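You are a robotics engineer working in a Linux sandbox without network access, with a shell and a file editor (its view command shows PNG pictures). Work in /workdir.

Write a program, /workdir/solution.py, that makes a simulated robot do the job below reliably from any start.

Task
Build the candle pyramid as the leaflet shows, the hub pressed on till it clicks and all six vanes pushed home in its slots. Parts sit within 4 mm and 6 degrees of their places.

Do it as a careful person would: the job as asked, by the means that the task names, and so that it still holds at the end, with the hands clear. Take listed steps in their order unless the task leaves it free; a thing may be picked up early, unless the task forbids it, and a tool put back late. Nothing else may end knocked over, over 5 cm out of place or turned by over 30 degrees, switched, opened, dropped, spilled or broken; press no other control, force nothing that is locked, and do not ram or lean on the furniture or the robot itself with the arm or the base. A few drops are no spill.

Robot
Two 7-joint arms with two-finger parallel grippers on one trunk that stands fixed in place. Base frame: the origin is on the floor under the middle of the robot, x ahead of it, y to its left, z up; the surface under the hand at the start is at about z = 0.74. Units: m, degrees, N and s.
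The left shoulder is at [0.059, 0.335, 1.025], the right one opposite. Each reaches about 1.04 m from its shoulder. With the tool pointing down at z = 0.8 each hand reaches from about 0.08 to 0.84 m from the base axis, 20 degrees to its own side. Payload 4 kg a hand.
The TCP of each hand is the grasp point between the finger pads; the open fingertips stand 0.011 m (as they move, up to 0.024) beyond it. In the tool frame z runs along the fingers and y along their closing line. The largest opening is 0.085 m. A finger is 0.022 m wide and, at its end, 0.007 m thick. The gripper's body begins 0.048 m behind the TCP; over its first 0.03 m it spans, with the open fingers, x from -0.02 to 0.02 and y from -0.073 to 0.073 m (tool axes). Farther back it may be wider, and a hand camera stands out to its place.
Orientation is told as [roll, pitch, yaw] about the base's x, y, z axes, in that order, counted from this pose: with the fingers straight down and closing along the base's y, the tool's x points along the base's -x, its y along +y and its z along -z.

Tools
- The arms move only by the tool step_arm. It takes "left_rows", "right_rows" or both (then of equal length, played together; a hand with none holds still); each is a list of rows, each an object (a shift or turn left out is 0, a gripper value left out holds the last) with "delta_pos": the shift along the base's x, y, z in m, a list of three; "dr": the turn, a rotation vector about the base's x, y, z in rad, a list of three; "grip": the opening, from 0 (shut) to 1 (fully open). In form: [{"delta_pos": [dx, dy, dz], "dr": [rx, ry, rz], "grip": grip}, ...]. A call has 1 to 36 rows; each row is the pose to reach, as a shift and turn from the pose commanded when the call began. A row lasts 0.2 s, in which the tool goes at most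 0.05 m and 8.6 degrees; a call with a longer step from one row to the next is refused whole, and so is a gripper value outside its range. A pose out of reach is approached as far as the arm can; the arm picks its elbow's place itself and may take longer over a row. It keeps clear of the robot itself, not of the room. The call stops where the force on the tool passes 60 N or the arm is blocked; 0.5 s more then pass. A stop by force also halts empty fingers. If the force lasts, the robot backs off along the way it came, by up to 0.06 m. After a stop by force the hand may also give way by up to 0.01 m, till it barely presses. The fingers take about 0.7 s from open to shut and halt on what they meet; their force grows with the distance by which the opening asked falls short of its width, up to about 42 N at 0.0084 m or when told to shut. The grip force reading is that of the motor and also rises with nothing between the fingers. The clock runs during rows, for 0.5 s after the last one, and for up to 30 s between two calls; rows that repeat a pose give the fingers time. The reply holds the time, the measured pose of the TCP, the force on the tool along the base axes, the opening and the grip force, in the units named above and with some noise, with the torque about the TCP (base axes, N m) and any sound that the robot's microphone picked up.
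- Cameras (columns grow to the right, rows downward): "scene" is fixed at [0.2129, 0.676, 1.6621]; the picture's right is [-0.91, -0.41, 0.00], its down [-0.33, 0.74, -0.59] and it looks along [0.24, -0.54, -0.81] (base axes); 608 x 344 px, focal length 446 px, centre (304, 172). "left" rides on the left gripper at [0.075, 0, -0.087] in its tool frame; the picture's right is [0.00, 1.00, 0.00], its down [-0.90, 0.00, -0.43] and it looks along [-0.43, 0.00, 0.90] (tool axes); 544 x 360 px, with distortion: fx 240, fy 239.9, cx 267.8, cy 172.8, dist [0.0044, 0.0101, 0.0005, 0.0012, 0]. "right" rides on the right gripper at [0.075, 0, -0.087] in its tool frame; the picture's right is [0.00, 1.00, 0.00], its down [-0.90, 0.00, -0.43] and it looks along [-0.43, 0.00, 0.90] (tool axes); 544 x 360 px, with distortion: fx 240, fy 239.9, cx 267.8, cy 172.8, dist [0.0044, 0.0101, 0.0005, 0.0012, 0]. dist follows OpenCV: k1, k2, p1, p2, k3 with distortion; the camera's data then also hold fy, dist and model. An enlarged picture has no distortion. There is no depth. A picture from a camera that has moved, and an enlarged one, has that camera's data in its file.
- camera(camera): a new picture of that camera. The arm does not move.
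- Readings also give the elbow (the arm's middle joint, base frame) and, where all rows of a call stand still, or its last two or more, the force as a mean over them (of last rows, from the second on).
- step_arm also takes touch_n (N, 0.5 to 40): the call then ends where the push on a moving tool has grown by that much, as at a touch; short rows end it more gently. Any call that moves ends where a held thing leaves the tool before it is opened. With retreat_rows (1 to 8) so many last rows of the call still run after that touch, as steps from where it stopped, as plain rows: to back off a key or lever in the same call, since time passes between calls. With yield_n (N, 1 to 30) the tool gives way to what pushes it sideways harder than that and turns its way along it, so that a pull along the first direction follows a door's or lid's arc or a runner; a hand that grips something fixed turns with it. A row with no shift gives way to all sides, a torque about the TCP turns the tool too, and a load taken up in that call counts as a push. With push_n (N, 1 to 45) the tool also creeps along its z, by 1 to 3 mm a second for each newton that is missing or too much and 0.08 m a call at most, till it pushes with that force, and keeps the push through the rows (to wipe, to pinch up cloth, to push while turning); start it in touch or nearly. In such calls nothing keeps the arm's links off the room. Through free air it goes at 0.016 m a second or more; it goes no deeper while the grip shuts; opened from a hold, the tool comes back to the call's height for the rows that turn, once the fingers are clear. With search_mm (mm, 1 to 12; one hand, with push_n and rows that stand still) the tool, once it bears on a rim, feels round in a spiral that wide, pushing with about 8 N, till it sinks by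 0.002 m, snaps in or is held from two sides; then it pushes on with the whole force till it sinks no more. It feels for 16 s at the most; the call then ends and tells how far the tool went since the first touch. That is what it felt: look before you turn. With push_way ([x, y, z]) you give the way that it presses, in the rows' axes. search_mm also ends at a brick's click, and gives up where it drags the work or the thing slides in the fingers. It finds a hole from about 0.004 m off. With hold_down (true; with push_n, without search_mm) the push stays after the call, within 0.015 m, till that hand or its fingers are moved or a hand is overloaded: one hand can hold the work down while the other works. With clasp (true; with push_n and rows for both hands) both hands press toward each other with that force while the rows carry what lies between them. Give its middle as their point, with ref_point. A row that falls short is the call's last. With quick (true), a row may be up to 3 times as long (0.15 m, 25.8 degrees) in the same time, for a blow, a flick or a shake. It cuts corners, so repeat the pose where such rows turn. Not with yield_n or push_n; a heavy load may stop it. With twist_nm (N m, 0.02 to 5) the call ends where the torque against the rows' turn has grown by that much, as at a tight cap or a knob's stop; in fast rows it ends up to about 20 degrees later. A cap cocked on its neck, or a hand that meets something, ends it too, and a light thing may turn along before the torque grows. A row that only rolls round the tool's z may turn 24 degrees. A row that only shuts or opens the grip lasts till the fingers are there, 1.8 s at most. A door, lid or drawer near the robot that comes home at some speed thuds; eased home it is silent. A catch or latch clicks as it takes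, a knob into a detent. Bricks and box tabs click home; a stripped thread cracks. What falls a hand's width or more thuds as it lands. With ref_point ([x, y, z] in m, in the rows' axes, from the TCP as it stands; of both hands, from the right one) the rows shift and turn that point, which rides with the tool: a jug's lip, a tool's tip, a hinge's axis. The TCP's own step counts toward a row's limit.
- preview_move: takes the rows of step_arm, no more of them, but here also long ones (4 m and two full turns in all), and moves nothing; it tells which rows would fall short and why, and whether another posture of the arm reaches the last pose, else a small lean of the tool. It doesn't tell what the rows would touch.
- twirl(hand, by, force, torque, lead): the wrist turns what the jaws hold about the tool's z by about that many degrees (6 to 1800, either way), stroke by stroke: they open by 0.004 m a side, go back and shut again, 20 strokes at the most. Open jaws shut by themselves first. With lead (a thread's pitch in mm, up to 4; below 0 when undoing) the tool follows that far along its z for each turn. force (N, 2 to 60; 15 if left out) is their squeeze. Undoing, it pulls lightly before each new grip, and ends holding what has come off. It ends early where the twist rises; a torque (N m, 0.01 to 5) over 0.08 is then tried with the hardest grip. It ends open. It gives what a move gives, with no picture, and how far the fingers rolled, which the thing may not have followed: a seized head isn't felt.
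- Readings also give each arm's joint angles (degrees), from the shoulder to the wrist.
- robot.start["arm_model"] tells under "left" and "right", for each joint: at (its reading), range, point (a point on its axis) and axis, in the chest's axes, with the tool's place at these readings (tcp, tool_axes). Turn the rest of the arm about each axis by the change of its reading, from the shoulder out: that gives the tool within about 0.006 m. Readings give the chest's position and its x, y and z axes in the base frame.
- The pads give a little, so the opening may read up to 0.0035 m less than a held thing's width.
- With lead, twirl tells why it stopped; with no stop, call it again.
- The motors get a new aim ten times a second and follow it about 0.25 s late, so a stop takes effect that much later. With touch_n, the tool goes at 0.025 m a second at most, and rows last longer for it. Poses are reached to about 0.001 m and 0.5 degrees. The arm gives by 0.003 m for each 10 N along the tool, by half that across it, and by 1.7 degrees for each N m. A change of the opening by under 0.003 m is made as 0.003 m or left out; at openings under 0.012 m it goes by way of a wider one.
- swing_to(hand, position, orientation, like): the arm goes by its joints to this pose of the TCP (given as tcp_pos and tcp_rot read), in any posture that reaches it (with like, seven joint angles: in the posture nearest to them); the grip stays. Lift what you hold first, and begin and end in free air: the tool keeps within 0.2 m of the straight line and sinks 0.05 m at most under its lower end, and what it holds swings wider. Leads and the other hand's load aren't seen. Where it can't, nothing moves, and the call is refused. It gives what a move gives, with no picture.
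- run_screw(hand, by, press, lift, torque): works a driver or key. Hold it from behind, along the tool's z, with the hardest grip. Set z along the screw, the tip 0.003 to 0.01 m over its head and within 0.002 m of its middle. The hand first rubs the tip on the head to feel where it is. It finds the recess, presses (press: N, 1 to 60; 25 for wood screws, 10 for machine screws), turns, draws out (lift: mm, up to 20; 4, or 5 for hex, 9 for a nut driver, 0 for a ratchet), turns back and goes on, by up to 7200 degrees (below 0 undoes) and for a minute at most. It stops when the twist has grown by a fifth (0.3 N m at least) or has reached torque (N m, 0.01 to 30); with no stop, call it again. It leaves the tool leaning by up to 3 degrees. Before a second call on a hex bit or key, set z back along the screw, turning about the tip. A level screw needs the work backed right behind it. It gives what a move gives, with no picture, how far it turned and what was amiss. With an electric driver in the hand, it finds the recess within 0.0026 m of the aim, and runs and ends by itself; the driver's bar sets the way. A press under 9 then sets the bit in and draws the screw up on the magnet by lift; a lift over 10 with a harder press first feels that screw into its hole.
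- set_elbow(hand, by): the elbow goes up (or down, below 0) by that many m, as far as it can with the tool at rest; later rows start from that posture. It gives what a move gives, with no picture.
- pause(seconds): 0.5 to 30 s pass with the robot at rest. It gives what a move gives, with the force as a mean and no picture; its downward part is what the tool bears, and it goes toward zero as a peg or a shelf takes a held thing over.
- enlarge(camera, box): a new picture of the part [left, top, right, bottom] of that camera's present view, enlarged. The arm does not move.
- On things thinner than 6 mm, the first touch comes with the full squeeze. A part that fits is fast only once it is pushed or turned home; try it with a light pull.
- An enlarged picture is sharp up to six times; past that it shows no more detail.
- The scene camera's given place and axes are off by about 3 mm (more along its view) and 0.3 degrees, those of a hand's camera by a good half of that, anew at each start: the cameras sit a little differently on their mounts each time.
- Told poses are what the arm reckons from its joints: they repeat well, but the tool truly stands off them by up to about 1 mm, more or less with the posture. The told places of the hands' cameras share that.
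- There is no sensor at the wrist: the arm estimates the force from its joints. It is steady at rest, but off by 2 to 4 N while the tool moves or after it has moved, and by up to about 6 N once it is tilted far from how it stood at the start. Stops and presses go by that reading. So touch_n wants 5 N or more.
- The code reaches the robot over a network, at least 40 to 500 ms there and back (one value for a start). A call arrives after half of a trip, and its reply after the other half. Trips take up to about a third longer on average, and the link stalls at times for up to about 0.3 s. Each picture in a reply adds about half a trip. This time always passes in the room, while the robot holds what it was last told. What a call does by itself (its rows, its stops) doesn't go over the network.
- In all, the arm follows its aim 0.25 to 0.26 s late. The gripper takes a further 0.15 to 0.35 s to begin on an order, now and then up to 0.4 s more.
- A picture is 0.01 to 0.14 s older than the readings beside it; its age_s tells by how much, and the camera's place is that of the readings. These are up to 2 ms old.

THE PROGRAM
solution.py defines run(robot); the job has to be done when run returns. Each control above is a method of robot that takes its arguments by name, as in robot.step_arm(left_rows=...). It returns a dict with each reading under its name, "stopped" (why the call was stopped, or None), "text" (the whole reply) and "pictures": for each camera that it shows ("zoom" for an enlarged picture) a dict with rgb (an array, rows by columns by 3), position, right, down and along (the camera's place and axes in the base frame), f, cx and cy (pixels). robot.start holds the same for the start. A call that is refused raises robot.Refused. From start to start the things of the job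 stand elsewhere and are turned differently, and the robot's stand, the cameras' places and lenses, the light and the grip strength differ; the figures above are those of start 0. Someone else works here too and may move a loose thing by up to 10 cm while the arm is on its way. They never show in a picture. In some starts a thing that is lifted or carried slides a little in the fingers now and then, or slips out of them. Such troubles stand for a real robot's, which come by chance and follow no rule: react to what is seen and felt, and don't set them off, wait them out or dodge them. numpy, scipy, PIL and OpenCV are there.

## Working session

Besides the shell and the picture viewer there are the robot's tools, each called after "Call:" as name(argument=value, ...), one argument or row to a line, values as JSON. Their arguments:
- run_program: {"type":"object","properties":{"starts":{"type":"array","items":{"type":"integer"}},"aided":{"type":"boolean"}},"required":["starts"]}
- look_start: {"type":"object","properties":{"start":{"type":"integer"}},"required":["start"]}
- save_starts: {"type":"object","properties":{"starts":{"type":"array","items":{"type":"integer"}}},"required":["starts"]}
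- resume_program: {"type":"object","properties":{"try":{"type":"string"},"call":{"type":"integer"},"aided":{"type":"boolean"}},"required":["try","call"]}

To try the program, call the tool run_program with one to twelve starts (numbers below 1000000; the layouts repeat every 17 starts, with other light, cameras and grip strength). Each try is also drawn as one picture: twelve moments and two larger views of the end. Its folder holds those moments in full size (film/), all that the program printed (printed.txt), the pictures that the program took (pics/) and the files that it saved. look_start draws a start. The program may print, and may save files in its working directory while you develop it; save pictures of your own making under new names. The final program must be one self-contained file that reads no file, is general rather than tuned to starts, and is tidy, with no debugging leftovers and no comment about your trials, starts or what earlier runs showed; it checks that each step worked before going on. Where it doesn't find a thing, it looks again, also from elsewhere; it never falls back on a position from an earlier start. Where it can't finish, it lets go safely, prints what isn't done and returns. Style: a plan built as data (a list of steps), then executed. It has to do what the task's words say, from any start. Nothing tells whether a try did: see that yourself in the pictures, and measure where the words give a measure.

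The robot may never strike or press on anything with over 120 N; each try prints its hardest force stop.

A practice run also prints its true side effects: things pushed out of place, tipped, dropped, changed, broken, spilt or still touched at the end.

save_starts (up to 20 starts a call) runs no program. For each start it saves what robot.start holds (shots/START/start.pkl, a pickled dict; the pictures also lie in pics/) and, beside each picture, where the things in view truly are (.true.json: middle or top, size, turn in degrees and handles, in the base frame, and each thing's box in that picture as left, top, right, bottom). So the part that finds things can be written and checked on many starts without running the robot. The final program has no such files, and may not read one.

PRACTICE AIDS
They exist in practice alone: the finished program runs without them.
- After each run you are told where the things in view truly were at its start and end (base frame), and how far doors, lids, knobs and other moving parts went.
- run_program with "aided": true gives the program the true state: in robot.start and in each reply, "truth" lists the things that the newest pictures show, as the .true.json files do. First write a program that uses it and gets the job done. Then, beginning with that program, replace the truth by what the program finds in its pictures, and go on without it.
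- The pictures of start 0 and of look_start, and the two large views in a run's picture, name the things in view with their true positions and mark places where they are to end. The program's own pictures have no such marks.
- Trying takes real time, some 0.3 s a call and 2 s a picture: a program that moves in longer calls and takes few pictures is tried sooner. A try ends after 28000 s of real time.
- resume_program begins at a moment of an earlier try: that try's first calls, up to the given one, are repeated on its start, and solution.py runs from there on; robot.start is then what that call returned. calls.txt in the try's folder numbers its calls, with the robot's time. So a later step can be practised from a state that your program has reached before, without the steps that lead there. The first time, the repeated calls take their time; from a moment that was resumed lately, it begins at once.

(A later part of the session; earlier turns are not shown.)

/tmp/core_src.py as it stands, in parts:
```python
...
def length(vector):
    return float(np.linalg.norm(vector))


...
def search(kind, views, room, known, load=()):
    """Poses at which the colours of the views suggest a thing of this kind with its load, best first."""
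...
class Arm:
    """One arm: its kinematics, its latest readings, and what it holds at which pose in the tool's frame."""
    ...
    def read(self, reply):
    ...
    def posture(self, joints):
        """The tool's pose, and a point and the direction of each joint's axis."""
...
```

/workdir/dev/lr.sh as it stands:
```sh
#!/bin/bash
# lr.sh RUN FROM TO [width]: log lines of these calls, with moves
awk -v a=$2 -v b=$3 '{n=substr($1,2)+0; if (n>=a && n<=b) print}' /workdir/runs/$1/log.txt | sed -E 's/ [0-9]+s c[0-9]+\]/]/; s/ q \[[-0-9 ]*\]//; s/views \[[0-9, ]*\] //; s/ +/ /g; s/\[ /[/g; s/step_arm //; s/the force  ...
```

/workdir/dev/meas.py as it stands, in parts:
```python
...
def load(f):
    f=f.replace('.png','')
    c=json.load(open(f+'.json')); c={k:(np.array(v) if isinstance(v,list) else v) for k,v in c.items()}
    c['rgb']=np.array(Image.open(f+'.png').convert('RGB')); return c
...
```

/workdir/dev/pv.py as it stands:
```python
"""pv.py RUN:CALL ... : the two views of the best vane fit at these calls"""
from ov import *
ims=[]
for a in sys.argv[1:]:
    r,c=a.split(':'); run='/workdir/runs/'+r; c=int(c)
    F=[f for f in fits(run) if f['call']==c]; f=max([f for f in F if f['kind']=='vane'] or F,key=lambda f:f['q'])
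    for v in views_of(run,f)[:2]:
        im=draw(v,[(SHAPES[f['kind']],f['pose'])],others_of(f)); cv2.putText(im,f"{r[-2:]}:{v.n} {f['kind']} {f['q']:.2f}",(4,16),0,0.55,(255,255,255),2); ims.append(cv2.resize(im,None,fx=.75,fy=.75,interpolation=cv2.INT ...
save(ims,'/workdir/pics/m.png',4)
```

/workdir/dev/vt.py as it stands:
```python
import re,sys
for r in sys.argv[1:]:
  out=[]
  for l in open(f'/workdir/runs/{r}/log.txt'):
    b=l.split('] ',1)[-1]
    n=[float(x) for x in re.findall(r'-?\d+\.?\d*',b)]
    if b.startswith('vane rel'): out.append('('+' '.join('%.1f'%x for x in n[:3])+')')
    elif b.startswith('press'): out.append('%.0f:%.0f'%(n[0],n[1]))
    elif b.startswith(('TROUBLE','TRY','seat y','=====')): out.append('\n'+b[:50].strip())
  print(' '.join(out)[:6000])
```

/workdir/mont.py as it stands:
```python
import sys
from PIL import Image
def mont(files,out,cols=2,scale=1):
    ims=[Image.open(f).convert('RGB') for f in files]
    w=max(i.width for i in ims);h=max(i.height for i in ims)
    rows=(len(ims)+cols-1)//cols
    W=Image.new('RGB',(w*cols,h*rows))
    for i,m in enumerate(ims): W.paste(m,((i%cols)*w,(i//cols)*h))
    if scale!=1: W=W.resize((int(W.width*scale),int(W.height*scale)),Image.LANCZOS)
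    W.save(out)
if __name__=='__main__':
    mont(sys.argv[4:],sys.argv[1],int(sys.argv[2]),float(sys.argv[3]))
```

View /workdir/pics/m.png

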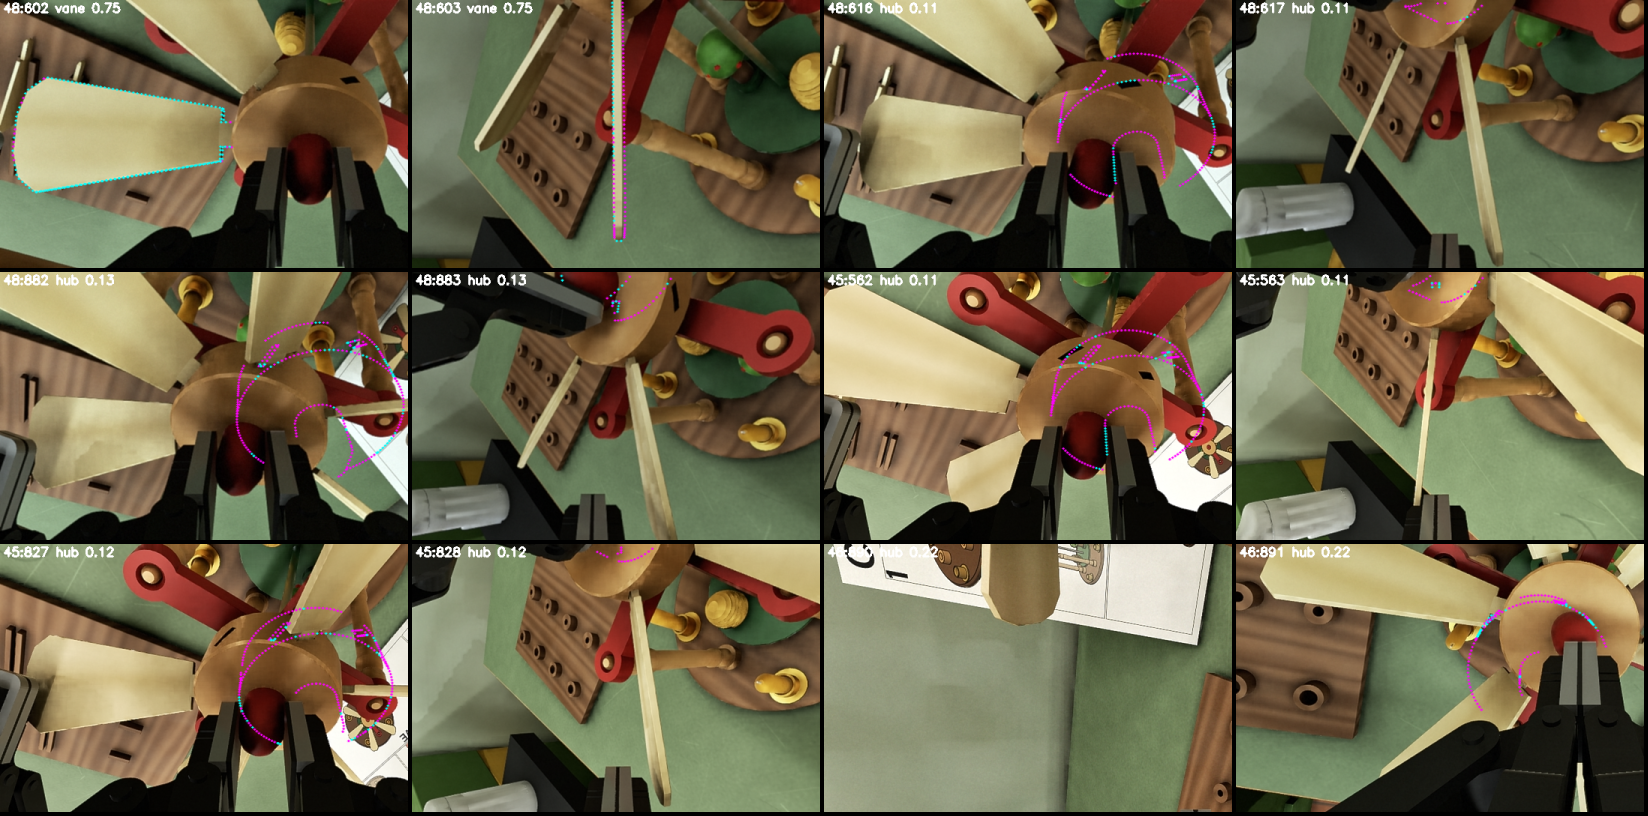

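```bash
cd /workdir && dev/lr.sh 030_start46 884 889 200 | cut -c1-200; python3 - <<'EOF'
import re
for s in range(41,49):
    L=open(f'/workdir/runs/030_start{s}/log.txt').read().splitlines(); out=[]; rel=None; state=0
    for l in L:
        b=l.split('] ',1)[-1]
        if b.startswith('===== STEP vane'): out.append('|'); state=0
        if b.startswith('. step_arm') and re.match(r'\. step_arm \w+ 1 0\.1[45]',b): state=1
        if b.startswith('vane rel') and state: out.append(re.findall(r'-?\d+\.?\d*',b)[0][:4])
        if b.startswith('TROUBLE the hub'): out.append('X')
    print(s,' '.join(out)[:200])
EOF
```

```text
[884] . left 2 [0.4755 0.1631 0.9695] [-45.6 13.4 103.1] F [-10.8 26.5 4.4] w 0.0 
[884] . right 2 [0.5407 0.0383 0.9999] [1.1 11.9 -155.2] F [10.7 -22.0 -1.7] w 0.018 
[884] press 19.7 mm 30.4 N side 5.1 hub [1.1 -1.8 0. ]
[885] . left 2 [0.4753 0.1633 0.9692] [-45.7 13.3 103.0] F [-12.2 31.1 5.1] w 0.0 
[885] . right 2 [0.5404 0.0389 0.9998] [1.3 12.2 -155.2] F [10.5 -26.1 -0.9] w 0.018 
[885] press 19.3 mm 35.2 N side 6.0 hub [0.8 -1.2 -0.1]
[886] . left 2 [0.4752 0.1626 0.9696] [-45.4 13.5 102.8] F [-14.9 35.1 5.9] w 0.0 
[886] . right 2 [0.5409 0.0386 0.9998] [1.4 12.3 -154.9] F [12.5 -28.3 -1.0] w 0.018 
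[886] press 19.2 mm 40.0 N side 6.7 hub [1.3 -1.5 -0.1]
[887] . left 2 [0.4768 0.1637 0.9606] [-46.5 6.4 104.8] F [0.5 -4.7 1.9] w 0.0 stopped in row 2 (left hand): the force on the tool passed its limit at 75 N (the readings
[887] . right 2 [0.5578 0.0136 1.0172] [11.5 12.8 -159.3] F [-3.3 3.1 9.9] w 0.0 stopped in row 2 (left hand): the force on the tool passed its limit at 75 N (the readings
[888] . left 5 [0.4595 0.1919 0.9417] [-46.4 7.4 103.5] F [-0.2 -2.1 0.3] w 0.0 
[888] . right 5 [0.5462 0.0397 1.0159] [9.5 14.5 -159.7] F [1.0 0.0 31.8] w 0.0 
[888] eased [-1.3 -0.5 0.6] [1. 0. 31.8] [6.6 -0.4 16. ]
[889] . left 3 [0.4514 0.2101 0.9413] [-46.3 7.4 103.5] F [0.3 -2.3 -0.1] w 0.0 
41 | 3.29 1.4 | 1.87 0.27 | -0.3 -0.4 | -0.4 -0.7 | 0.27 -0.7 | -1.2 -1.2
42 X | 1.65 -0.2 | 4.73 -0.0 | 3.27 1.62 -0.5 | 1.65 0.06 | 4.13 -1.2 | X | X | 1.83 -0.2
43 | -0.1 -0.0 | -1.6 -1.6 | 3.08 3.77 -1. | 3.79 -0.3 | -1.3 -1.1 | -1.3 -1.0 | | | | | | |
44 | 0.02 -1.1 | 0.08 0.61 | 0.01 -0.2 | -0.8 -0.0 | 3.21 3.85 -0.7 | 0.23 1.1
45 | -0.2 -0.2 | 2.48 X | -0.1 -0.3 | 0.08 -0.2 | 2.09 X | 2.87 2.68 0.61
46 | -1.1 -0.0 | -1.3 -1.1 | 4.57 4.76 5.1 1.8 -0.9 | 0.23 -1.3 | -1.1 -1.4 | 4.93 3.64 X
47 | 0.12 0.2 | 0.85 0.18 | 0.06 0.17 | 0.02 0.38 | 4.61 3.13 -0.7 | | | | | | |
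48 | -0.1 -0.6 | 2.42 X | -0.4 -0.7 | 3.47 -0.6 | 2.65 3.02 X | -0.2 -0.4
```

```bash
cd /workdir && sed -n 20,62p src/s2_shapes.py | cut -c1-170; python3 dev/vt.py 030_start46 | tail -14 | cut -c1-700
```

```text
    return [Prism("veneer", mirrored(half), (-1.75, 1.75), frame) for half in (
        [(21.3, 11), (96.3, 23.9), (104, 17.9), (VANE_LENGTH, 8)], [(0, 2.9), (3.2, 5.1), (22.3, 5.1)])]


BASE_TOP, BEARING_TOP, POST_SOCKET_TOP, CUP_TOP = 16.0, 36.0, 30.0, 34.0
POST_CIRCLE, CUP_CIRCLE, FIGURE_CIRCLE = 68.0, 89.0, 30.0
DISC_LOW, DISC_TOP, FIGURE_SOCKET_TOP, SHAFT_TOP = 18.0, 24.0, 34.0, 208.5
HUB_RADIUS, HUB_TOP, KNOB_TOP, SLOT_HEIGHT, SLOT_SLANT = 31.0, 22.2, 48.5, 12.3, 45.0
PEG, TENON, SLOT_DEPTH, POST_LENGTH, VANE_LENGTH, CROSS_TOP = 9.0, 12.0, 18.0, 176.0, 107.0, 11.0
SHAFT_PLAY = 3.5
POST_ROW, VANE_RACKS = (-96, -32, 32, 96), list(itertools.product((-31, -156), (-97, -144, -191)))
SKEP_COILS = (15, 15, 14.8, 14.4, 13.8, 12.8, 11.3, 8.8)
POST_END = [(0, 2.2), (3, 4), (TENON, 4), (TENON, 8.5), (26, 8.5), (29, 6.2), (36, 8.5), (40, 8.5), (47, 7)]

SHAPES = {
    "base": Shape(
        [Lathe("wood", [(0, 110), (BASE_TOP - 3, 110), (BASE_TOP, 108.4)]),
         socket("brass", BASE_TOP, BEARING_TOP, 11, 4.3, (0, 0))]
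        + [socket("beech", BASE_TOP, POST_SOCKET_TOP, 11.5, 5.5, at) for at in ring(POST_CIRCLE, 4)]
        + [Lathe("brass", [(BASE_TOP, 15.6), (BASE_TOP + 2, 15.6), (BASE_TOP + 2, 10.2), (CUP_TOP, 10.2)], at,
                 bores=[(CUP_TOP, 8.3)]) for at in ring(CUP_CIRCLE, 4, 45)]),
    "turntable": Shape(
        [Lathe("fir", [(DISC_LOW, 49.7), (DISC_TOP, 49.7)]),
         Lathe("steel", [(0, 1.6), (2, 2.95), (SHAFT_TOP - 2, 2.95), (SHAFT_TOP, 1.6)])]
        + [socket("fir", DISC_TOP, FIGURE_SOCKET_TOP, 11, 4.25, at) for at in ring(FIGURE_CIRCLE, 2)]),
    "tree": Shape(
        [Lathe("leaf", [(33, 7), (40, 14), (49, 16), (59, 13), (65, 4)], smooth=(40, 49, 59, 65)),
         Lathe("bark", [(PEG, 7), (33, 7)]),
         Lathe("peg", [(0, 2), (1.5, 3), (PEG, 3)])]),
    "skep": Shape(
        [Lathe("straw", [(PEG + 4.375 * (k + half), radius * share) for k, radius in enumerate(SKEP_COILS)
                         for half, share in ((0, 1), (0.5, 0.92))][:-2] + [(39.6, 8.8), (44, 4)]),
         Lathe("peg", [(0, 2), (1.5, 3), (PEG, 3)])]),
    "post": Shape([Lathe("beech", POST_END + [(POST_LENGTH - z, r) for z, r in POST_END[::-1]])]),
    "candle": Shape([Lathe("wax", [(0, 5.9), (2, 7.05), (62, 7.05), (70, 2)], smooth=(62,))]),
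    "cross": Shape(
        [block("red", (-59, 59), (-8, 8), (0, CROSS_TOP), turn("z", yaw)) for yaw in (0, 90)]
        + [Lathe("red", [(0, 15), (CROSS_TOP, 15)], bores=[(CROSS_TOP, 6), (0, 6)])]
        + [Lathe("red", [(0, 11.5), (CROSS_TOP, 11.5)], at, bores=[(CROSS_TOP, 6.2), (0, 6.2)])
           for at in ring(POST_CIRCLE, 4)]),
    "hub": Shape(
        [Lathe("maple", [(0, HUB_RADIUS - 1), (1, HUB_RADIUS), (HUB_TOP - 1, HUB_RADIUS), (HUB_TOP, HUB_RADIUS - 1)],
               bores=[(0, 4.3)], smooth=(0, HUB_TOP)),
TROUBLE the right hand did not get through: None | 
TROUBLE a skep has left its seat | in look_over < 
===== STEP skep 
TROUBLE no grasp of the skep is free | in fetch < 
===== STEP skep 
TROUBLE no grasp of the skep is free | in fetch < 
===== STEP skep 
TROUBLE no grasp of the skep is free | in fetch < 
===== STEP skep 
TROUBLE no grasp of the skep is free | in fetch < 
===== STEP skep 
TROUBLE no grasp of the skep is free | in fetch < 
===== STEP skep 
TROUBLE no grasp of the skep is free | in fetch <
```

```bash
cd /workdir && dev/lr.sh 030_start43 835 861 210 | grep -v "audit candle\|fit candle\|fit tree\|fit skep" | cut -c1-190 | tail -42
```

```text
[855] fit vane q 0.21 n 268 moved [0.68 -0.11 0.06] [0.31 0.57 -1.3 ] -> [529.86 87.32 959.42] tilt 47.8@38 yaw 129.0
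[855] audit vane 8 0.21 268
[855] fit vane q 0.20 n 263 moved [-1.42 -1.06 -2.12] [-1.4 -0.04 -0.51] -> [532.14 89.28 958.83] tilt 48.1@21 yaw 109.9
[855] audit vane -12 0.20 263
[855] fit vane q 0.18 n 274 moved [1.57 1.2 1.24] [0.5 1.16 -1.86] -> [529.74 87.61 960.11] tilt 48.1@41 yaw 132.5
[855] audit vane 12 0.18 274
[855] fit vane q 0.07 n 264 moved [-1.56 0.55 -0.63] [0.09 -0.83 0.56] -> [533.81 91.46 959.18] tilt 46.8@18 yaw 106.9
[855] audit vane -16 0.07 264
[855] fit vane q 0.18 n 272 moved [2.16 1.62 1.29] [0.54 0.44 -1.59] -> [529.98 87.47 960.65] tilt 47.4@45 yaw 136.8
[855] audit vane 16 0.18 272
[855] fit vane q 0.06 n 260 moved [-2.53 -0.17 -1.11] [-0.58 -0.73 1.61] -> [534.68 91.17 959.2 ] tilt 47.0@15 yaw 104.0
[855] audit vane -20 0.06 260
[855] fit vane q 0.16 n 266 moved [0.7 1.35 0.1 ] [0.18 0.18 -0.83] -> [528.46 86.97 959.91] tilt 47.4@50 yaw 141.5
[855] audit vane 20 0.16 266
[856] . right 15 [0.4537 -0.4721 1.1761] [0.0 -0.2 -119.8] F [-0.3 -1.0 -0.2] w 0.0 
[857] . left 10 [0.4893 0.1583 1.0975] [-0.1 -5.0 120.0] F [1.0 -0.1 0.1] w 0.0376 
[859] . left 11 [0.504 0.2583 1.0277] [0.1 45.2 90.2] F [2.0 -0.2 -1.5] w 0.0376 
[860] fit vane q 0.09 n 288 moved [-3.84 -1.98 0.06] [0.03 -0.22 1.87] -> [529.21 88.26 959.98] tilt 47.4@34 yaw 124.2
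[860] audit vane 0 0.09 288
[860] fit vane q 0.08 n 283 moved [3.16 1.39 -1.3 ] [-0.12 -0.32 -1.38] -> [534.38 90.53 958.74] tilt 47.4@27 yaw 117.0
[860] audit vane -4 0.08 283
[860] fit vane q 0.19 n 289 moved [-2.48 -0.41 2.49] [1.07 0.3 -0.16] -> [528.23 88.28 961.39] tilt 47.2@35 yaw 126.2
[860] audit vane 4 0.19 289
[860] fit vane q 0.10 n 284 moved [3.18 1.31 1.08] [0.65 0.63 -2.15] -> [534.51 90.66 960.05] tilt 48.0@22 yaw 112.2
[860] audit vane -8 0.10 284
[860] fit vane q 0.15 n 285 moved [0.54 1.12 0.33] [-0.34 0.04 -1.63] -> [529.48 88.35 960.46] tilt 47.8@38 yaw 128.7
[860] audit vane 8 0.15 285
[860] fit vane q 0.15 n 280 moved [1.98 -0.31 -1.34] [-0.61 -0.38 -1.94] -> [534.28 89.57 959.03] tilt 47.5@19 yaw 108.4
[860] audit vane -12 0.15 280
[860] fit vane q 0.12 n 278 moved [1.29 0.25 -0.73] [-0.11 -0.39 -0.7 ] -> [530.27 87.38 959.55] tilt 47.4@43 yaw 133.7
[860] audit vane 12 0.12 278
[860] fit vane q 0.22 n 285 moved [0.44 0.43 -2.85] [-2.17 0.64 -1.39] -> [534.08 90.9 958.61] tilt 48.8@17 yaw 105.0
[860] audit vane -16 0.22 285
[860] fit vane q 0.11 n 278 moved [1.55 0.81 0.12] [0.37 0.26 -0.64] -> [529.97 87.31 959.71] tilt 47.4@46 yaw 137.7
[860] audit vane 16 0.11 278
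[860] fit vane q 0.19 n 285 moved [-3.52 -0.25 -1.12] [-0.66 -0.53 2.16] -> [534.19 91.22 959.23] tilt 47.2@16 yaw 104.5
[860] audit vane -20 0.19 285
[860] fit vane q 0.07 n 286 moved [-1.03 -0.93 2.38] [0.76 1.01 0.96] -> [527.73 86.03 961.24] tilt 47.5@51 yaw 143.3
[860] audit vane 20 0.07 286
[860] TROUBLE a vane has left its seat | in look_over < work < run < run < <module> < _run_code < _run_m
[860] RECOVER True
[861] . left 1 0.56 [0.504 0.2583 1.0278] [0.2 45.1 90.2] F [2.1 -0.1 -1.5] w 0.0475 
```

```bash
cd /workdir && dev/lr.sh 030_start43 836 854 210 | cut -c1-170 | grep -v "^\[855"; python3 dev/vt.py 030_start43 | grep TRY | cut -c1-420; cd dev; python3 pv.py 030_start43:860 030_start43:855
```

```text
[836] . left 4 {'touch_n': 8} [0.5273 0.074 0.9962] [-0.2 0.2 119.7] F [1.6 0.0 0.8] w 0.0363 
[837] . left 6 [0.5284 0.0748 0.9959] [-0.3 0.1 86.1] F [1.4 0.1 -0.2] w 0.0363 
[838] . left 1 0.17647058823529413 [0.5281 0.0743 0.996] [-0.3 0.1 86.2] F [1.4 0.1 -0.2] w 0.018 
[839] . left 6 [0.527 0.0743 0.9962] [0.1 0.4 119.6] F [2.0 0.1 -1.1] w 0.018 
[840] . left 1 0.3294117647058824 [0.527 0.0744 0.9962] [0.1 0.5 119.6] F [2.1 0.0 -1.2] w 0.0275 
[841] . left 1 [0.527 0.0739 0.9964] [-0.3 0.1 119.6] F [2.2 0.1 -0.7] w 0.0275 
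[842] . left 1 0.4411764705882352 [0.527 0.0735 0.9963] [-0.3 0.1 119.6] F [2.2 0.0 -0.7] w 0.0376 
[843] . left 6 [0.5268 0.0737 1.0671] [-0.3 0.1 119.6] F [2.1 0.9 -0.9] w 0.0376 
[844] gauge_rotor[1] hub q 0.58 n 647 moved [0.18 0.17 0.19] [-0.02 0.1 -0.35] -> [528.56 73.6 947.61] tilt 0.0@46 yaw 61.5
[845] . left 7 [0.4302 0.2363 1.0116] [0.1 45.0 120.2] F [3.1 -0.7 -2.3] w 0.0376 
[847] . left 19 [0.452 0.0291 1.0864] [0.2 -25.1 30.0] F [3.2 0.9 -0.7] w 0.0376 
[849] . left 16 [0.4539 0.4729 1.1768] [-0.1 -0.1 120.1] F [2.3 -0.1 -0.8] w 0.0376 
[850] . swing_to left 0 {'hand': 'left'} [0.4535 0.4725 1.1764] [-0.1 -0.1 119.9] F [2.0 0.1 -1.8] w 0.0381 
[851] . right 14 [0.5239 -0.1653 0.9165] [-0.6 70.2 -90.6] F [0.0 0.4 0.6] w 0.0 
[853] . right 21 [0.2937 -0.0074 1.0572] [4.6 52.2 -147.9] F [-0.2 0.1 -0.8] w 0.0 
[854] . right 18 [0.2551 0.0211 1.0574] [5.3 56.5 -157.5] F [0.0 0.8 -0.4] w 0.0 
[854] TROUBLE the right hand did not get through: None | in play < look_from < peer < look_over < work < run < run < <mo
TRY 0.3 [20.37  0.43 -0.25] 11:0 8:0 7:3 6:8 -1:5 (8.1 0.1 0.1) 12:0 12:3 8:3 6:4 6:7 6:12 5:19 5:22 4:24 -2:25 (-0.2 -0.0 -0.3) 22:0 18:-1 14:-1 11:-1 8:-0 5:-1 2:-1 0:-0 (-0.1 -0.4 0.3) 
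TRY 0.2885179523681445 [20.14 -0.11  0.56] 10:0 7:-0 6:2 4:5 -1:4 (9.5 0.3 0.2) 14:0 14:3 11:3 7:3 7:6 6:11 6:16 5:20 4:25 -2:22 (-1.6 0.4 0.8) 20:0 17:1 16:5 15:7 15:13 15:17 15:23 15:28 15:34 (-1.6 0.3 0.5) 
TRY 0.3525728884879701 [20.7 -0.4  0.8] 11:0 8:-0 7:1 6:6 5:11 (14.3 -0.2 0.4) 5:0 5:4 5:10 4:15 4:20 (12.0 -0.2 0.6) 16:0 16:4 16:8 16:14 11:14 9:16 9:21 9:25 8:27 8:30 (3.1 0.1 -0.0) 25:0 22:1 18:0 15:2 12:1 9:-0 6:0 3:1 2:3 1:5 1:10 1:10 (3.8 0.0 0.5) 26:0 23:-0 21:4 21:8 21:13 21:18 20:23 20:28 11:21 11:25 11:30 11:34 12:38 11:41 (-1.0 -0.1 0.3) 
TRY 0.5577762423814537 [20.65  0.64  0.48] 11:0 8:0 6:2 6:5 6:9 5:14 (13.1 0.2 0.2) 4:0 4:3 3:8 3:12 -1:12 (8.5 0.2 0.4) 12:0 13:4 13:9 11:12 9:15 10:20 8:23 8:28 6:30 (3.8 0.3 -0.1) 26:0 22:-0 21:2 20:6 20:12 20:16 20:20 19:25 18:26 15:27 15:31 14:34 (-0.4 0.0 -0.7) 
TRY 0.5613491801540282 [20.29  0.09  0.78] 11:0 8:1 6:5 4:5 1:8 (10.7 -0.1 0.3) 15:0 15:3 12:4 9:6 8:11 8:15 8:18 7:22 6:26 -2:22 (-1.4 0.5 0.1) 21:0 19:-0 17:3 16:7 16:12 16:16 16:21 16:26 16:31 16:32 16:33 15:33 16:34 (-1.1 0.6 0.1) 
TRY 0.5561626511326762 [21.14  0.05  0.88] 12:0 8:0 6:2 6:7 5:10 (14.7 -0.3 0.5) 5:0 5:3 6:7 5:12 -4:7 (5.5 0.2 0.2) 10:0 10:3 10:8 9:14 9:18 8:20 8:24 -1:22 (-1.3 0.7 -0.1) 21:0 18:0 17:3 17:6 17:11 17:15 17:21 16:24 16:29 16:32 16:32 16:32 (-1.1 0.4 0.4) 
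```

View /workdir/pics/m.png

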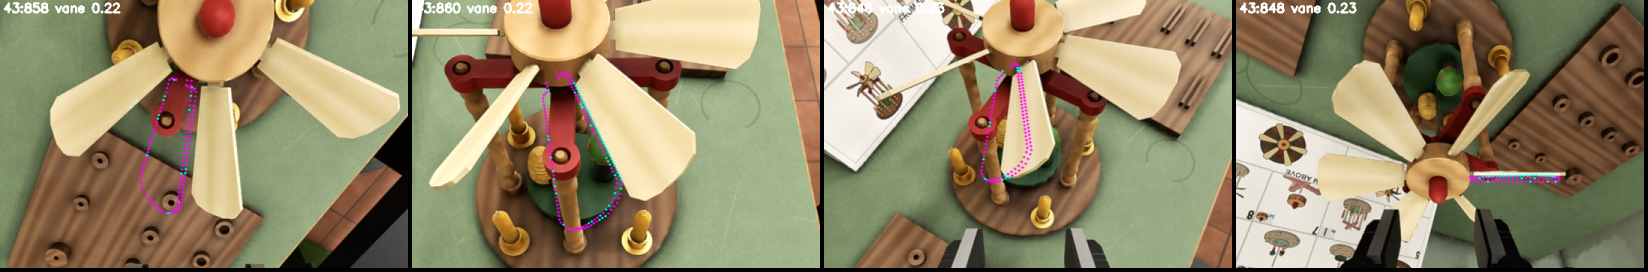

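```bash
cd /workdir && for r in 030_start4{2,3,5,6,7,8} 024_start*; do r=$(basename $r); grep -B1 "did not get through: None" runs/$r/log.txt 2>/dev/null | grep " \. " | sed -E 's/ [0-9]+s c[0-9]+\]/]/; s/F \[[^]]*\]//; s/ +/ /g; s/step_arm//' | cut -c1-170 | sed "s/^/${r: -2} /"; done; python3 - <<'EOF'
import pickle,glob
st=pickle.load(open('/workdir/runs/030_start43/state_860.pkl','rb')); r=st['reading']
print([k for k in r][:40])
print(st['start']['arm_model']['right']['range'])
EOF
grep -o "falls short[^.]*\.\|fell short[^.]*\." runs/030_start43/*.txt | sort | uniq -c | head
```

```text
42 [1044] .  right 21 [0.3193, 0.0956, 0.9751] [0.5, 69.8, 150.5] w 0.0 q [ 94 52 8 78 52 94 -135] 
43 [854] .  right 18 [0.2551, 0.0211, 1.0574] [5.3, 56.5, -157.5] w 0.0 q [-30 -71 -57 124 -56 47 5] 
45 [966] .  right 5 [0.3885, 0.1197, 0.919] [-0.1, 70.0, 149.9] w 0.0276 q [ 79 61 -7 71 65 96 -138] 
46 [939] .  right 14 [0.2484, -0.0121, 1.079] [6.6, 58.7, -159.7] w 0.0852 q [-31 -76 -48 125 -54 55 7] 
47 [817] .  left 21 [0.3172, -0.0107, 1.1757] [91.1, -54.2, -95.8] w 0.01 q [ 94 18 -7 125 88 95 72] 
48 [217] .  right 21 [0.2128, -0.062, 0.8427] [-41.5, -10.0, 63.9] w 0.0851 q [ 75 39 -32 128 62 67 83] 
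48 [1015] .  right 6 [0.3762, 0.1035, 0.921] [0.0, 70.0, 149.8] w 0.0 q [ 76 59 -14 76 68 99 -143] 
t* runs/024_start27/log.txt-[152] .  right 21 [0.3322, 0.0768, 0.9257] [3.2, 68.9, 154.0] w 0.0852 q [ 93 54 10 85 51 86 -139] 
t* runs/024_start27/log.txt-[167] .  right 21 [0.3323, 0.0773, 0.9258] [2.5, 68.8, 153.3] w 0.0852 q [ 93 54 10 85 51 86 -139] 
t* runs/024_start27/log.txt-[182] .  right 21 [0.3322, 0.0771, 0.9262] [1.6, 68.7, 152.0] w 0.0852 q [ 92 54 9 84 51 87 -140] 
t* runs/024_start27/log.txt-[197] .  right 21 [0.3324, 0.0748, 0.9259] [4.4, 68.2, 155.2] w 0.0852 q [ 93 54 10 85 51 85 -138] 
t* runs/024_start27/log.txt-[212] .  right 21 [0.3334, 0.0744, 0.9252] [3.3, 68.5, 154.1] w 0.0852 q [ 93 54 10 85 51 85 -139] 
t* runs/024_start27/log.txt-[227] .  right 21 [0.3319, 0.0739, 0.9257] [4.2, 68.3, 155.2] w 0.0852 q [ 93 54 10 86 51 85 -139] 
t* runs/024_start30/log.txt-[744] .  left 21 [0.1636, -0.0751, 0.9699] [-3.1, 68.8, -153.7] w 0.0853 q [ 91 55 -27 78 55 117 -156] 
['stopped', 'text', 'time', 'left_tcp_pos', 'left_tcp_rot', 'left_ft_force', 'left_torque', 'left_gripper_width', 'left_grasp_force', 'left_joint angles', 'left_elbow', 'right_tcp_pos', 'right_tcp_rot', 'right_ft_force', 'right_torque', 'right_gripper_width', 'right_grasp_force', 'right_joint angles', 'right_elbow', 'chest position', 'chest axes', 'arm_model', "left joints allow a turn about the tool's z of", "right joints allow a turn about the tool's z of", 'left_mean force', 'right_mean force', 'heard', 'stops so far', 'right hand out of reach, approached as far as the arm can']
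[[-175.0, 175.0], [-126.0, 126.0], [-175.0, 175.0], [2.0, 145.0], [-175.0, 175.0], [-117.0, 117.0], [-175.0, 175.0]]
```

```bash
cd /workdir && ls runs/030_start43/film | tr '\n' ' '; python3 mont.py pics/m.png 3 0.9 runs/030_start47/film/*{09,10,11}*.png 2>&1 | tail -1; dev/lr.sh 030_start47 728 752 170 | grep -v "fit hub" | cut -c1-170
```

```text
00_0s.png 01_59s.png 02_116s.png 03_186s.png 04_297s.png 05_461s.png 06_635s.png 07_829s.png 08_1023s.png 09_1260s.png 10_1553s.png 11_1905s.png [728] . left 3 [0.3091 -0.3049 0.8387] [0.2 6.4 -112.3] F [-0.9 -0.9 -2.3] w 0.0208 
[729] . left 4 {'touch_n': 10} [0.3104 -0.3001 0.7954] [0.1 6.5 -111.7] F [-0.2 -1.1 -2.5] w 0.0204 
[730] . left 1 0.0 [0.3105 -0.3001 0.7955] [0.1 6.5 -111.7] F [0.4 -0.7 -2.1] w 0.0032 
[731] . left 6 [0.3103 -0.3001 0.8317] [0.1 6.5 -111.7] F [-1.2 -0.5 -0.5] w 0.0028 
[732] . left 6 {'touch_n': 12} [0.3159 -0.2701 0.8974] [0.4 6.5 -116.6] F [-0.1 -1.6 -4.1] w 0.0028 
[733] . left 8 {'touch_n': 12} [0.2831 -0.2413 0.9546] [-1.6 -9.2 -112.9] F [-1.3 -1.7 -3.0] w 0.0028 
[734] . left 10 {'touch_n': 12} [0.2203 -0.1982 1.0554] [-13.4 -9.0 -119.9] F [-1.5 -1.2 -3.3] w 0.0028 
[735] . left 19 [0.4525 0.4724 1.1757] [0.0 -0.1 119.8] F [0.4 -0.7 -3.3] w 0.0028 
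[736] . right 1 0.4235294117647059 [0.4536 -0.4713 1.1763] [-0.1 -0.1 -120.0] F [-0.1 0.2 0.3] w 0.036 
[737] . right 12 [0.4178 -0.0508 1.0584] [0.1 -0.1 -135.5] F [0.0 0.0 0.0] w 0.036 
[738] gauge_rotor[1] hub q 0.66 n 566 moved [0.16 0.22 0.14] [0.18 0.33 -0.7 ] -> [416.31 -48.04 949.83] tilt 0.4@-41 yaw -91.2
[739] . right 4 [0.4158 -0.0481 1.028] [0.0 0.3 -135.9] F [-2.0 0.6 2.5] w 0.036 
[740] . right 3 {'touch_n': 8} [0.4165 -0.0485 0.9987] [0.0 -0.2 -135.5] F [-0.7 1.5 0.7] w 0.036 
[741] . right 6 [0.4164 -0.0482 0.9987] [0.2 -0.1 -98.3] F [-0.9 1.1 -0.2] w 0.036 
[742] . right 1 0.17647058823529413 [0.4168 -0.0483 0.9988] [0.2 0.0 -98.4] F [-1.0 1.3 -0.2] w 0.018 
[743] . right 6 [0.4167 -0.0484 0.9988] [-0.2 -0.3 -135.2] F [1.1 0.3 0.5] w 0.018 
[744] . right 1 0.3294117647058824 [0.4167 -0.0484 0.9988] [-0.2 -0.3 -135.2] F [1.0 0.4 0.3] w 0.028 
[745] . right 6 [0.4166 -0.0475 0.9989] [0.0 -0.2 -98.3] F [0.5 0.5 0.1] w 0.028 
[746] . right 1 0.17647058823529413 [0.4167 -0.0475 0.9989] [0.0 -0.2 -98.4] F [0.5 0.4 0.3] w 0.0176 
[747] . right 6 [0.4169 -0.049 0.999] [0.0 -0.1 -135.5] F [-0.9 1.8 3.3] w 0.0176 
[748] . right 1 0.3294117647058824 [0.4167 -0.0492 0.9986] [0.0 -0.1 -135.5] F [-1.0 1.9 0.7] w 0.028 
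[749] . right 1 [0.4157 -0.0484 0.9987] [0.0 -0.1 -135.5] F [-1.0 1.5 0.6] w 0.028 
[750] . right 1 0.0 [0.4158 -0.0485 0.9988] [0.0 -0.1 -135.5] F [-0.9 1.3 0.7] w 0.0176 
[751] TROUBLE there is no free way for the vane | in go_to_seat < bring < slot_in < carry_out < work < run < run 
[752] . right 1 0.3247058823529411 [0.4158 -0.0485 0.9988] [0.0 -0.1 -135.5] F [-1.1 1.5 0.6] w 0.0276 
```

```bash
cd /workdir/dev && cat > q1.py <<'EOF'
from lib import *
import re,pickle
st=pickle.load(open('/workdir/runs/030_start43/state_860.pkl','rb')); A={s:Arm(st['start'],s) for s in('left','right')}
rows=[]
for f in glob.glob('/workdir/runs/0[23][04]_start*/log.txt'):
    L=open(f).read().splitlines(); last={}
    for i,l in enumerate(L):
        m=re.search(r'\. (step_arm|swing_to) (\w+) (\d+).* q \[([-0-9 ]*)\]',l)
        if m:
            q=np.radians([int(x) for x in m[4].split()]); last[m[2]]=q
            if int(m[3])>3 and len(last)==2:
                a=A[m[2]]; o=A['left' if m[2]=='right' else 'right']; T,P,_=a.posture(q)
                bad=i+1<len(L) and 'through: None' in L[i+1]
                d_other=np.linalg.norm(P[4:7,:2]-o.points[1,:2],axis=1).min(); d_own=length(P[5]-a.points[1])
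                rows.append((bad,np.degrees(q[3]),d_other,d_own,P[5,0],P[5,1]*a.sign,P[5,2],np.degrees(q[5])))
R=np.array(rows); print(len(R)); print(np.round(R[R[:,0]==1],2))
G=R[R[:,0]==0]; print(np.round(G[np.argsort(-G[:,1])[:8]],2)); print(np.round(G[np.argsort(G[:,2])[:8]],2))
EOF
python3 q1.py
```

```text
5506
[[  1.   128.     0.34   0.34   0.01   0.01   1.07  67.  ]
 [  1.    76.     0.11   0.59   0.13  -0.25   1.03  99.  ]
 [  1.    71.     0.11   0.61   0.14  -0.27   1.02  96.  ]
 [  1.    78.     0.09   0.58   0.06  -0.24   1.08  94.  ]
 [  1.   125.     0.35   0.36   0.01   0.02   1.17  95.  ]
 [  1.   125.     0.38   0.35  -0.01   0.07   1.24  55.  ]
 [  1.    85.     0.12   0.55   0.08  -0.22   1.04  86.  ]
 [  1.    85.     0.12   0.55   0.08  -0.22   1.04  86.  ]
 [  1.    84.     0.12   0.56   0.09  -0.22   1.04  87.  ]
 [  1.    85.     0.12   0.55   0.08  -0.22   1.04  85.  ]
 [  1.    85.     0.12   0.55   0.08  -0.22   1.04  85.  ]
 [  1.    86.     0.13   0.55   0.09  -0.21   1.03  85.  ]
 [  1.    78.     0.19   0.58  -0.09  -0.22   1.08 117.  ]
 [  1.   124.     0.35   0.35   0.     0.05   1.23  47.  ]]
[[  0.   145.     0.57   0.24   0.28   0.28   1.09  49.  ]
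 [  0.   145.     0.57   0.24   0.28   0.27   1.09  44.  ]
 [  0.   145.     0.57   0.24   0.28   0.27   1.09  44.  ]
 [  0.   145.     0.58   0.24   0.28   0.28   1.09  45.  ]
 [  0.   144.     0.57   0.24   0.28   0.26   1.1   53.  ]
 [  0.   139.     0.75   0.27   0.31   0.41   1.09  12.  ]
 [  0.   139.     0.53   0.28   0.23   0.16   1.15  41.  ]
 [  0.   139.     0.74   0.27   0.3    0.45   1.06  23.  ]]
[[ 0.   87.    0.13  0.54  0.06 -0.21  1.03 90.  ]
 [ 0.   80.    0.13  0.57  0.13 -0.23  1.03 98.  ]
 [ 0.   86.    0.13  0.55  0.09 -0.21  0.96 91.  ]
 [ 0.   74.    0.13  0.6   0.16 -0.25  1.03 93.  ]
 [ 0.   84.    0.13  0.56  0.01 -0.21  0.92 89.  ]
 [ 0.   56.    0.16  0.66  0.24 -0.29  0.91 79.  ]
 [ 0.   75.    0.18  0.59  0.2  -0.23  0.91 89.  ]
 [ 0.   66.    0.18  0.62  0.22 -0.26  1.13 98.  ]]
```

```bash
cd /workdir/dev && cat >> q1.py <<'EOF'
print((G[:,4]<0.15).sum(), (G[:,4]<0.1).sum()); print(np.round(G[G[:,4]<0.15][::3,[4,5,6]],2).tolist())
EOF
python3 q1.py | tail -2; cd ..; dev/lr.sh 030_start47 717 727 170 | cut -c1-170;  dev/lr.sh 030_start47 793 820 190 | grep -v "fit hub" | cut -c1-170
```

```text
37 18
[[0.1, 0.0, 1.18], [0.15, 0.03, 1.23], [0.15, -0.04, 1.22], [0.13, 0.0, 1.23], [0.11, 0.01, 1.23], [0.02, -0.04, 1.23], [0.11, 0.03, 1.19], [0.01, 0.02, 1.17], [0.01, -0.21, 0.92], [0.13, 0.01, 1.19], [0.14, -0.1, 1.09], [0.05, 0.05, 1.22], [0.14, 0.57, 1.29]]
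[717] . right 3 [0.4108 -0.2069 0.9703] [-45.3 12.7 -108.9] F [-0.1 1.7 -1.0] w 0.0 
[719] fit hub q 0.74 n 239 moved [1.12 0.54 -0.78] [-0.12 0.17 3.65] -> [417.36 -50.76 950.06] tilt 0.5@-72 yaw -92.8
[719] fit vane q 0.63 n 332 moved [1.11 0.69 1.29] [0.06 -3.11 2.12] -> [415.87 -63.11 963.67] tilt 47.9@180 yaw -90.6
[719] fit vane q 0.60 n 338 moved [1.33 5.88 1.5 ] [0.01 -3.09 2.18] -> [415.74 -63.91 963.79] tilt 47.9@180 yaw -90.6
[719] fit vane q 0.38 n 384 moved [2.39 0.81 2.35] [-1.26 -3.09 3.43] -> [415.36 -74.97 963.37] tilt 47.9@-180 yaw -89.4
[719] fit vane q 0.40 n 385 moved [-0.06 0.02 -0.42] [0.96 -3.13 1.3 ] -> [414.56 -81.78 962.68] tilt 47.9@180 yaw -91.4
[719] vane rel [-0.76 0.02 1.98] [3.09 0.1 -0.1 ] 0.63 yaw -90.6
[720] . left 1 0.3294117647058823 [0.4166 -0.0499 0.9984] [0.8 0.9 -9.2] F [0.3 -0.9 -3.2] w 0.0276 
[721] . left 6 [0.4177 -0.0506 1.0683] [0.8 0.8 -9.1] F [-1.9 -0.3 -1.9] w 0.0276 
[721] ===== STEP vane
[722] . right 10 [0.4539 -0.473 1.1765] [0.1 0.0 -119.8] F [0.8 0.9 -0.8] w 0.0 
[723] . swing_to right 0 {'hand': 'right'} [0.4535 -0.4713 1.1764] [-0.1 0.0 -120.0] F [0.8 1.0 -0.3] w 0.0 
[723] GRASP left vane [342.19 -221.97 762.74] tilt 90.0@158 yaw -112.0 lean 6 vs axis 90 cost 2.3 room 18
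[724] . left 1 0.24705882352941172 [0.4175 -0.0508 1.0683] [0.8 0.8 -9.1] F [0.4 0.5 -1.2] w 0.0204 
[725] . left 21 [0.3628 -0.1789 0.9667] [-1.9 -2.5 119.4] F [0.4 -0.9 -1.2] w 0.0204 
[726] . left 20 [0.308 -0.3052 0.8676] [-0.3 6.1 -111.7] F [-0.2 -0.4 -2.4] w 0.0208 
[727] fit vane q 0.77 n 117 moved [-0.83 -1.37 -0.68] [0.17 -0.18 0.11] -> [341.3 -223.27 762.27] tilt 90.1@158 yaw -111.9
[793] . right 1 0.3247058823529411 [0.417 -0.0488 0.9979] [-0.3 -0.2 -134.2] F [-1.5 1.5 0.6] w 0.0276 
[794] . right 6 [0.417 -0.0492 1.0682] [-0.3 -0.2 -134.2] F [0.5 2.4 -1.1] w 0.0276 
[794] RECOVER False
[795] . left 1 0.0 [0.3047 0.0419 0.976] [-51.6 25.8 107.8] F [0.9 1.0 -0.9] w 0.0028 
[796] . right 1 0.44235294117647056 [0.4169 -0.0492 1.0678] [-0.3 -0.2 -134.2] F [0.6 2.4 -1.2] w 0.0376 
[797] . right 12 [0.4537 -0.4724 1.1772] [0.2 0.2 -119.9] F [-0.3 1.8 1.3] w 0.0376 
[798] . left 14 [0.453 0.4709 1.1761] [0.1 -0.1 120.3] F [-2.5 -1.5 -3.0] w 0.0028 
[798] ===== STEP vane
[799] . right 1 0.4235294117647059 [0.4535 -0.4714 1.1763] [0.2 0.1 -119.9] F [0.2 -0.1 0.4] w 0.0376 
[800] . right 12 [0.4159 -0.0495 1.0579] [0.0 0.0 -88.6] F [-0.3 0.2 1.2] w 0.0376 
[801] gauge_rotor[1] hub q 0.61 n 549 moved [0.1 -0.04 0.13] [-0.01 0.2 -1.43] -> [416.88 -49.26 949.42] tilt 0.2@8 yaw -165.0
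[802] . right 3 [0.4174 -0.0496 1.0285] [0.0 0.0 -88.1] F [-0.5 0.8 0.6] w 0.0376 
[803] . right 4 {'touch_n': 8} [0.4167 -0.0493 0.9971] [0.0 -0.1 -88.6] F [-0.7 0.2 1.7] w 0.0376 
[804] . right 8 [0.4169 -0.0491 0.9976] [0.2 -0.1 -135.0] F [1.0 1.2 0.6] w 0.0376 
[805] . right 1 0.17647058823529413 [0.4167 -0.049 0.9976] [0.2 -0.1 -135.1] F [1.0 1.1 0.6] w 0.0176 
[806] . right 8 [0.417 -0.0495 0.9976] [0.0 0.2 -88.5] F [-1.2 1.5 2.7] w 0.0176 
[807] . right 1 0.3294117647058824 [0.4169 -0.0497 0.9965] [-0.1 0.2 -88.4] F [-0.2 1.0 0.4] w 0.0276 
[808] . right 1 [0.4164 -0.0488 0.9978] [-0.3 -0.2 -88.9] F [0.0 0.4 0.0] w 0.028 
[809] . right 1 0.0 [0.4163 -0.0488 0.9976] [0.0 -0.5 -88.9] F [0.2 0.6 0.6] w 0.0176 
[811] . left 21 [0.3757 0.2729 1.1762] [-34.7 -39.2 42.6] F [1.8 0.7 -2.6] w 0.0028 
[812] . left 21 [0.3172 -0.0108 1.1757] [91.2 -54.2 -95.8] F [1.8 2.2 1.1] w 0.0 stopped in row 21 (left hand): the held thing left the tool; the commanded pose is now th
[812] TROUBLE the left hand did not get through: stopped in row 21 (left hand): the held thing left the tool; the commanded pose is now the measured one | in play < go_to
[813] . right 1 0.3247058823529411 [0.4163 -0.0488 0.9977] [0.0 -0.5 -88.9] F [0.3 0.7 0.5] w 0.0276 heard: thud
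[814] . right 6 [0.4159 -0.0481 1.0675] [0.0 -0.5 -88.9] F [-1.3 0.2 -1.2] w 0.0276 
[814] RECOVER True
[815] . left 1 0.0 [0.3172 -0.0107 1.1757] [91.1 -54.2 -95.8] F [1.6 2.5 0.7] w 0.0 
[816] . left 1 0.11764705882352941 [0.3172 -0.0107 1.1757] [91.1 -54.2 -95.8] F [1.7 2.6 0.9] w 0.01 
[817] . left 21 [0.3172 -0.0107 1.1757] [91.1 -54.2 -95.8] F [1.6 2.7 0.6] w 0.01 
[817] TROUBLE the left hand did not get through: None | in play < park < recover < _logged_recover < work < run < run <
[818] . swing_to left 0 {'hand': 'left'} [0.4534 0.4727 1.1764] [0.0 0.0 120.2] F [0.8 0.2 -3.0] w 0.01 
[819] . right 1 0.44235294117647056 [0.416 -0.0481 1.0673] [0.0 -0.5 -88.9] F [-1.1 -0.1 -0.7] w 0.0376 
[820] . right 12 [0.4541 -0.4722 1.1767] [0.0 -0.1 -120.0] F [-0.4 0.3 0.3] w 0.0376 
[820] ===== STEP vane
```

```bash
cd /workdir/dev && cat st.py rt.py p3.py p4.py | cut -c1-240; ls ../runs/030_start47/state_7* ../runs/030_start46/state_8*
```

```text
"""helpers: load a saved state into a Builder without a robot; top view drawing"""
import sys,glob,os,pickle
_src=''.join(open(f).read() for f in sorted(glob.glob('/workdir/src/s*.py')))+"\nRESUME=None\nSTOP_AT=None\nSKIP=True\n"+open('/workdir/dev/wrap.py').read()
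open('/tmp/st_src.py','w').write(_src); exec(compile(_src,'/tmp/st_src.py','exec'))
from meas import save
VERB=[0]
def note(*a):
    if VERB[0]: print(*a)
class _R:
    class Refused(Exception): pass
def state(run,n=None,pat=None):
    d='/workdir/runs/'+run
    if pat:
        import re
        l=[l for l in open(d+'/log.txt') if pat in l][0]; n=min(k for k in (int(f.split('_')[-1][:-4]) for f in glob.glob(d+'/state_*.pkl')) if k>=int(re.match(r'\[(\d+)',l)[1]))
    st=pickle.load(open(f'{d}/state_{n}.pkl','rb')); r=_R(); r.start=st['start']; b=Builder(r); _restore(b,st); return b
PAL=dict(wood=(120,80,50),brass=(200,170,60),beech=(220,180,120),fir=(30,110,70),steel=(200,200,210),leaf=(70,170,40),bark=(80,40,20),straw=(230,200,90),wax=(250,210,60),red=(200,40,40),maple=(240,210,170),veneer=(250,240,210),paper=(250,25
def top(b,spheres=None,box=(0.15,0.95,-0.72,0.72),res=0.002,label=''):
    im=np.full((int((box[1]-box[0])/res),int((box[3]-box[2])/res),3),(125,145,105),np.uint8)
    px=lambda p:np.c_[(box[3]-p[:,1])/res,(box[1]-p[:,0])/res]
    S=[(carry(t.pose,s.corners),s.colour) for t in b.things for s in t.shape.solids]
    for c,col in sorted(S,key=lambda x:x[0][:,2].max()): cv2.fillConvexPoly(im,cv2.convexHull(np.rint(px(c)).astype(np.int32)),PAL.get(col,(0,0,0)))
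    if spheres is not None:
        for s in spheres: cv2.circle(im,tuple(np.rint(px(s[None])[0]).astype(int)),int(s[3]/res),(0,0,255),1)
    cv2.putText(im,label,(4,16),0,0.55,(0,0,0),2); return im
"""explain(arm,start,joints,goal,outline,things,other): why no route"""
from st import *
import inspect as _i, textwrap
_s=textwrap.dedent(_i.getsource(find_route)).replace('def find_route','def explain')
_s=_s.replace("            if (gap < needed).any() or","            if (gap < needed).any(): k=np.argmax(needed-gap); R['gap@%s'%('start' if k<len(gap)/3 else 'end' if k>2*len(gap)/3 else 'mid')]+=1\n            if (gap < needed).any() or")
_s=_s.replace("                failures += 1","                failures += 1; R[whynot(arm,joints,poses) if not followed else 'links' if gaps(followed[1], things[:-1]).min()<=0.005 else 'other']+=1")
_s=_s.replace("    things, other = [*things","    R=collections.Counter()\n    things, other = [*things").replace("    return None","    return dict(R),'ends',ends.round(4)").replace("            return best","            return 'OK',np.deg
exec(_s)
def whynot(arm,joints,poses):
    for k,p in enumerate(poses):
        f=arm.follow(joints,[p])
        if not f:
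            m=np.minimum(joints-arm.limits[:,0],arm.limits[:,1]-joints); return 'q%d@%s'%(m.argmin()+1 if m.min()<0.35 else 0,'start' if k<len(poses)/3 else 'end' if k>2*len(poses)/3 else 'mid')
        joints=f[0]
    return 'q?'
from st import *
import time
def why(b):
    step=b.to_do()[0]; parts=[t for t in b.things if t.kind==step.kind and not t.built]; print(step.kind,[show(p.pose) for p in parts])
    for arm in b.arms:
        t0=time.time(); us=b.usable(arm,step,parts[0]); print(arm.side,'usable',[round(g.cost,1) for g in us])
        for part in parts:
            options=[(gi,yi,g._replace(pose=own@g.pose)) for gi,g in enumerate(us+LIFTS.get(step.kind,[])) for yi,own in enumerate(SYMMETRIES.get(step.kind,ROUND))]
            tools=np.array([part.pose@g.pose for _,_,g in options]); st=arm.strain(tools)
            gap=np.array([gaps(placed(t[None],hand_spheres(g.width+ROOM_TO_GRASP/2)),b.things)[0] for t,(_,_,g) in zip(tools,options)])
            ok=sorted((round(g.cost+st[k],1),gi,yi,round(gap[k]*1000,1),k) for k,(gi,yi,g) in enumerate(options) if gap[k]>0.0005)
            print(' clear',len(ok),[o[:4] for o in ok[:8]])
            for o in ok[:4]:
                k=o[4]; g=options[k][2]; near=backed(tools[k],APPROACH); out=hand_spheres(g.width+g.room)
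                r=find_route(arm,arm.pose,arm.joints,near,out,b.things,b.other(arm).parked)
                print('  ',o[:4],'tool',tools[k][:3,3],'trunk %.3f'%gaps(placed(near[None],out),[Thing('t',np.eye(4),TRUNK)])[0],'route',r and np.degrees(r.joints).round(),'follow',r and bool(b.can_follow(arm,r.joints,[near,tools[k],moved(t
if __name__=='__main__': why(state(sys.argv[1],pat=sys.argv[2]))
from st import *
def why_seat(b):
    step=b.to_do()[0]; part=[t for t in b.things if t.kind==step.kind and not t.built][0]
    for arm in b.arms:
        for gi,g in enumerate(GRASPS[step.kind]):
            seats,things=b.choices(step,part); out=[]
            outline=np.r_[hand_spheres(g.width),load_spheres(SHAPES[step.kind],inverse(g.pose))]
            for seat,cost in itertools.islice(b.placements(arm,step,g,seats,things),4):
                tool=b.seat_pose(step,seat)@g.pose; hover=moved(tool,b.way_out(step,seat)*(step.depth+HOVER))
                r=find_route(arm,arm.park,np.radians(PARK_JOINTS),hover,outline,things,b.other(arm).parked)
                f=r and arm.follow(r.joints,np.concatenate([path(hover,tool),path(tool,backed(tool,APPROACH))]))
                out.append('%.1f y%.0f %s'%(cost,swing_and_twist(tool)[1],'noroute' if not r else 'nofollow' if not f else 'links' if gaps(f[1],b.things).min()<=0 else 'OK'))
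            print(arm.side,gi,out)
if __name__=='__main__': why_seat(state(sys.argv[1],pat=sys.argv[2]))
../runs/030_start46/state_893.pkl
../runs/030_start47/state_721.pkl
../runs/030_start47/state_753.pkl
../runs/030_start47/state_756.pkl
../runs/030_start47/state_773.pkl
../runs/030_start47/state_777.pkl
../runs/030_start47/state_794.pkl
../runs/030_start47/state_798.pkl
```

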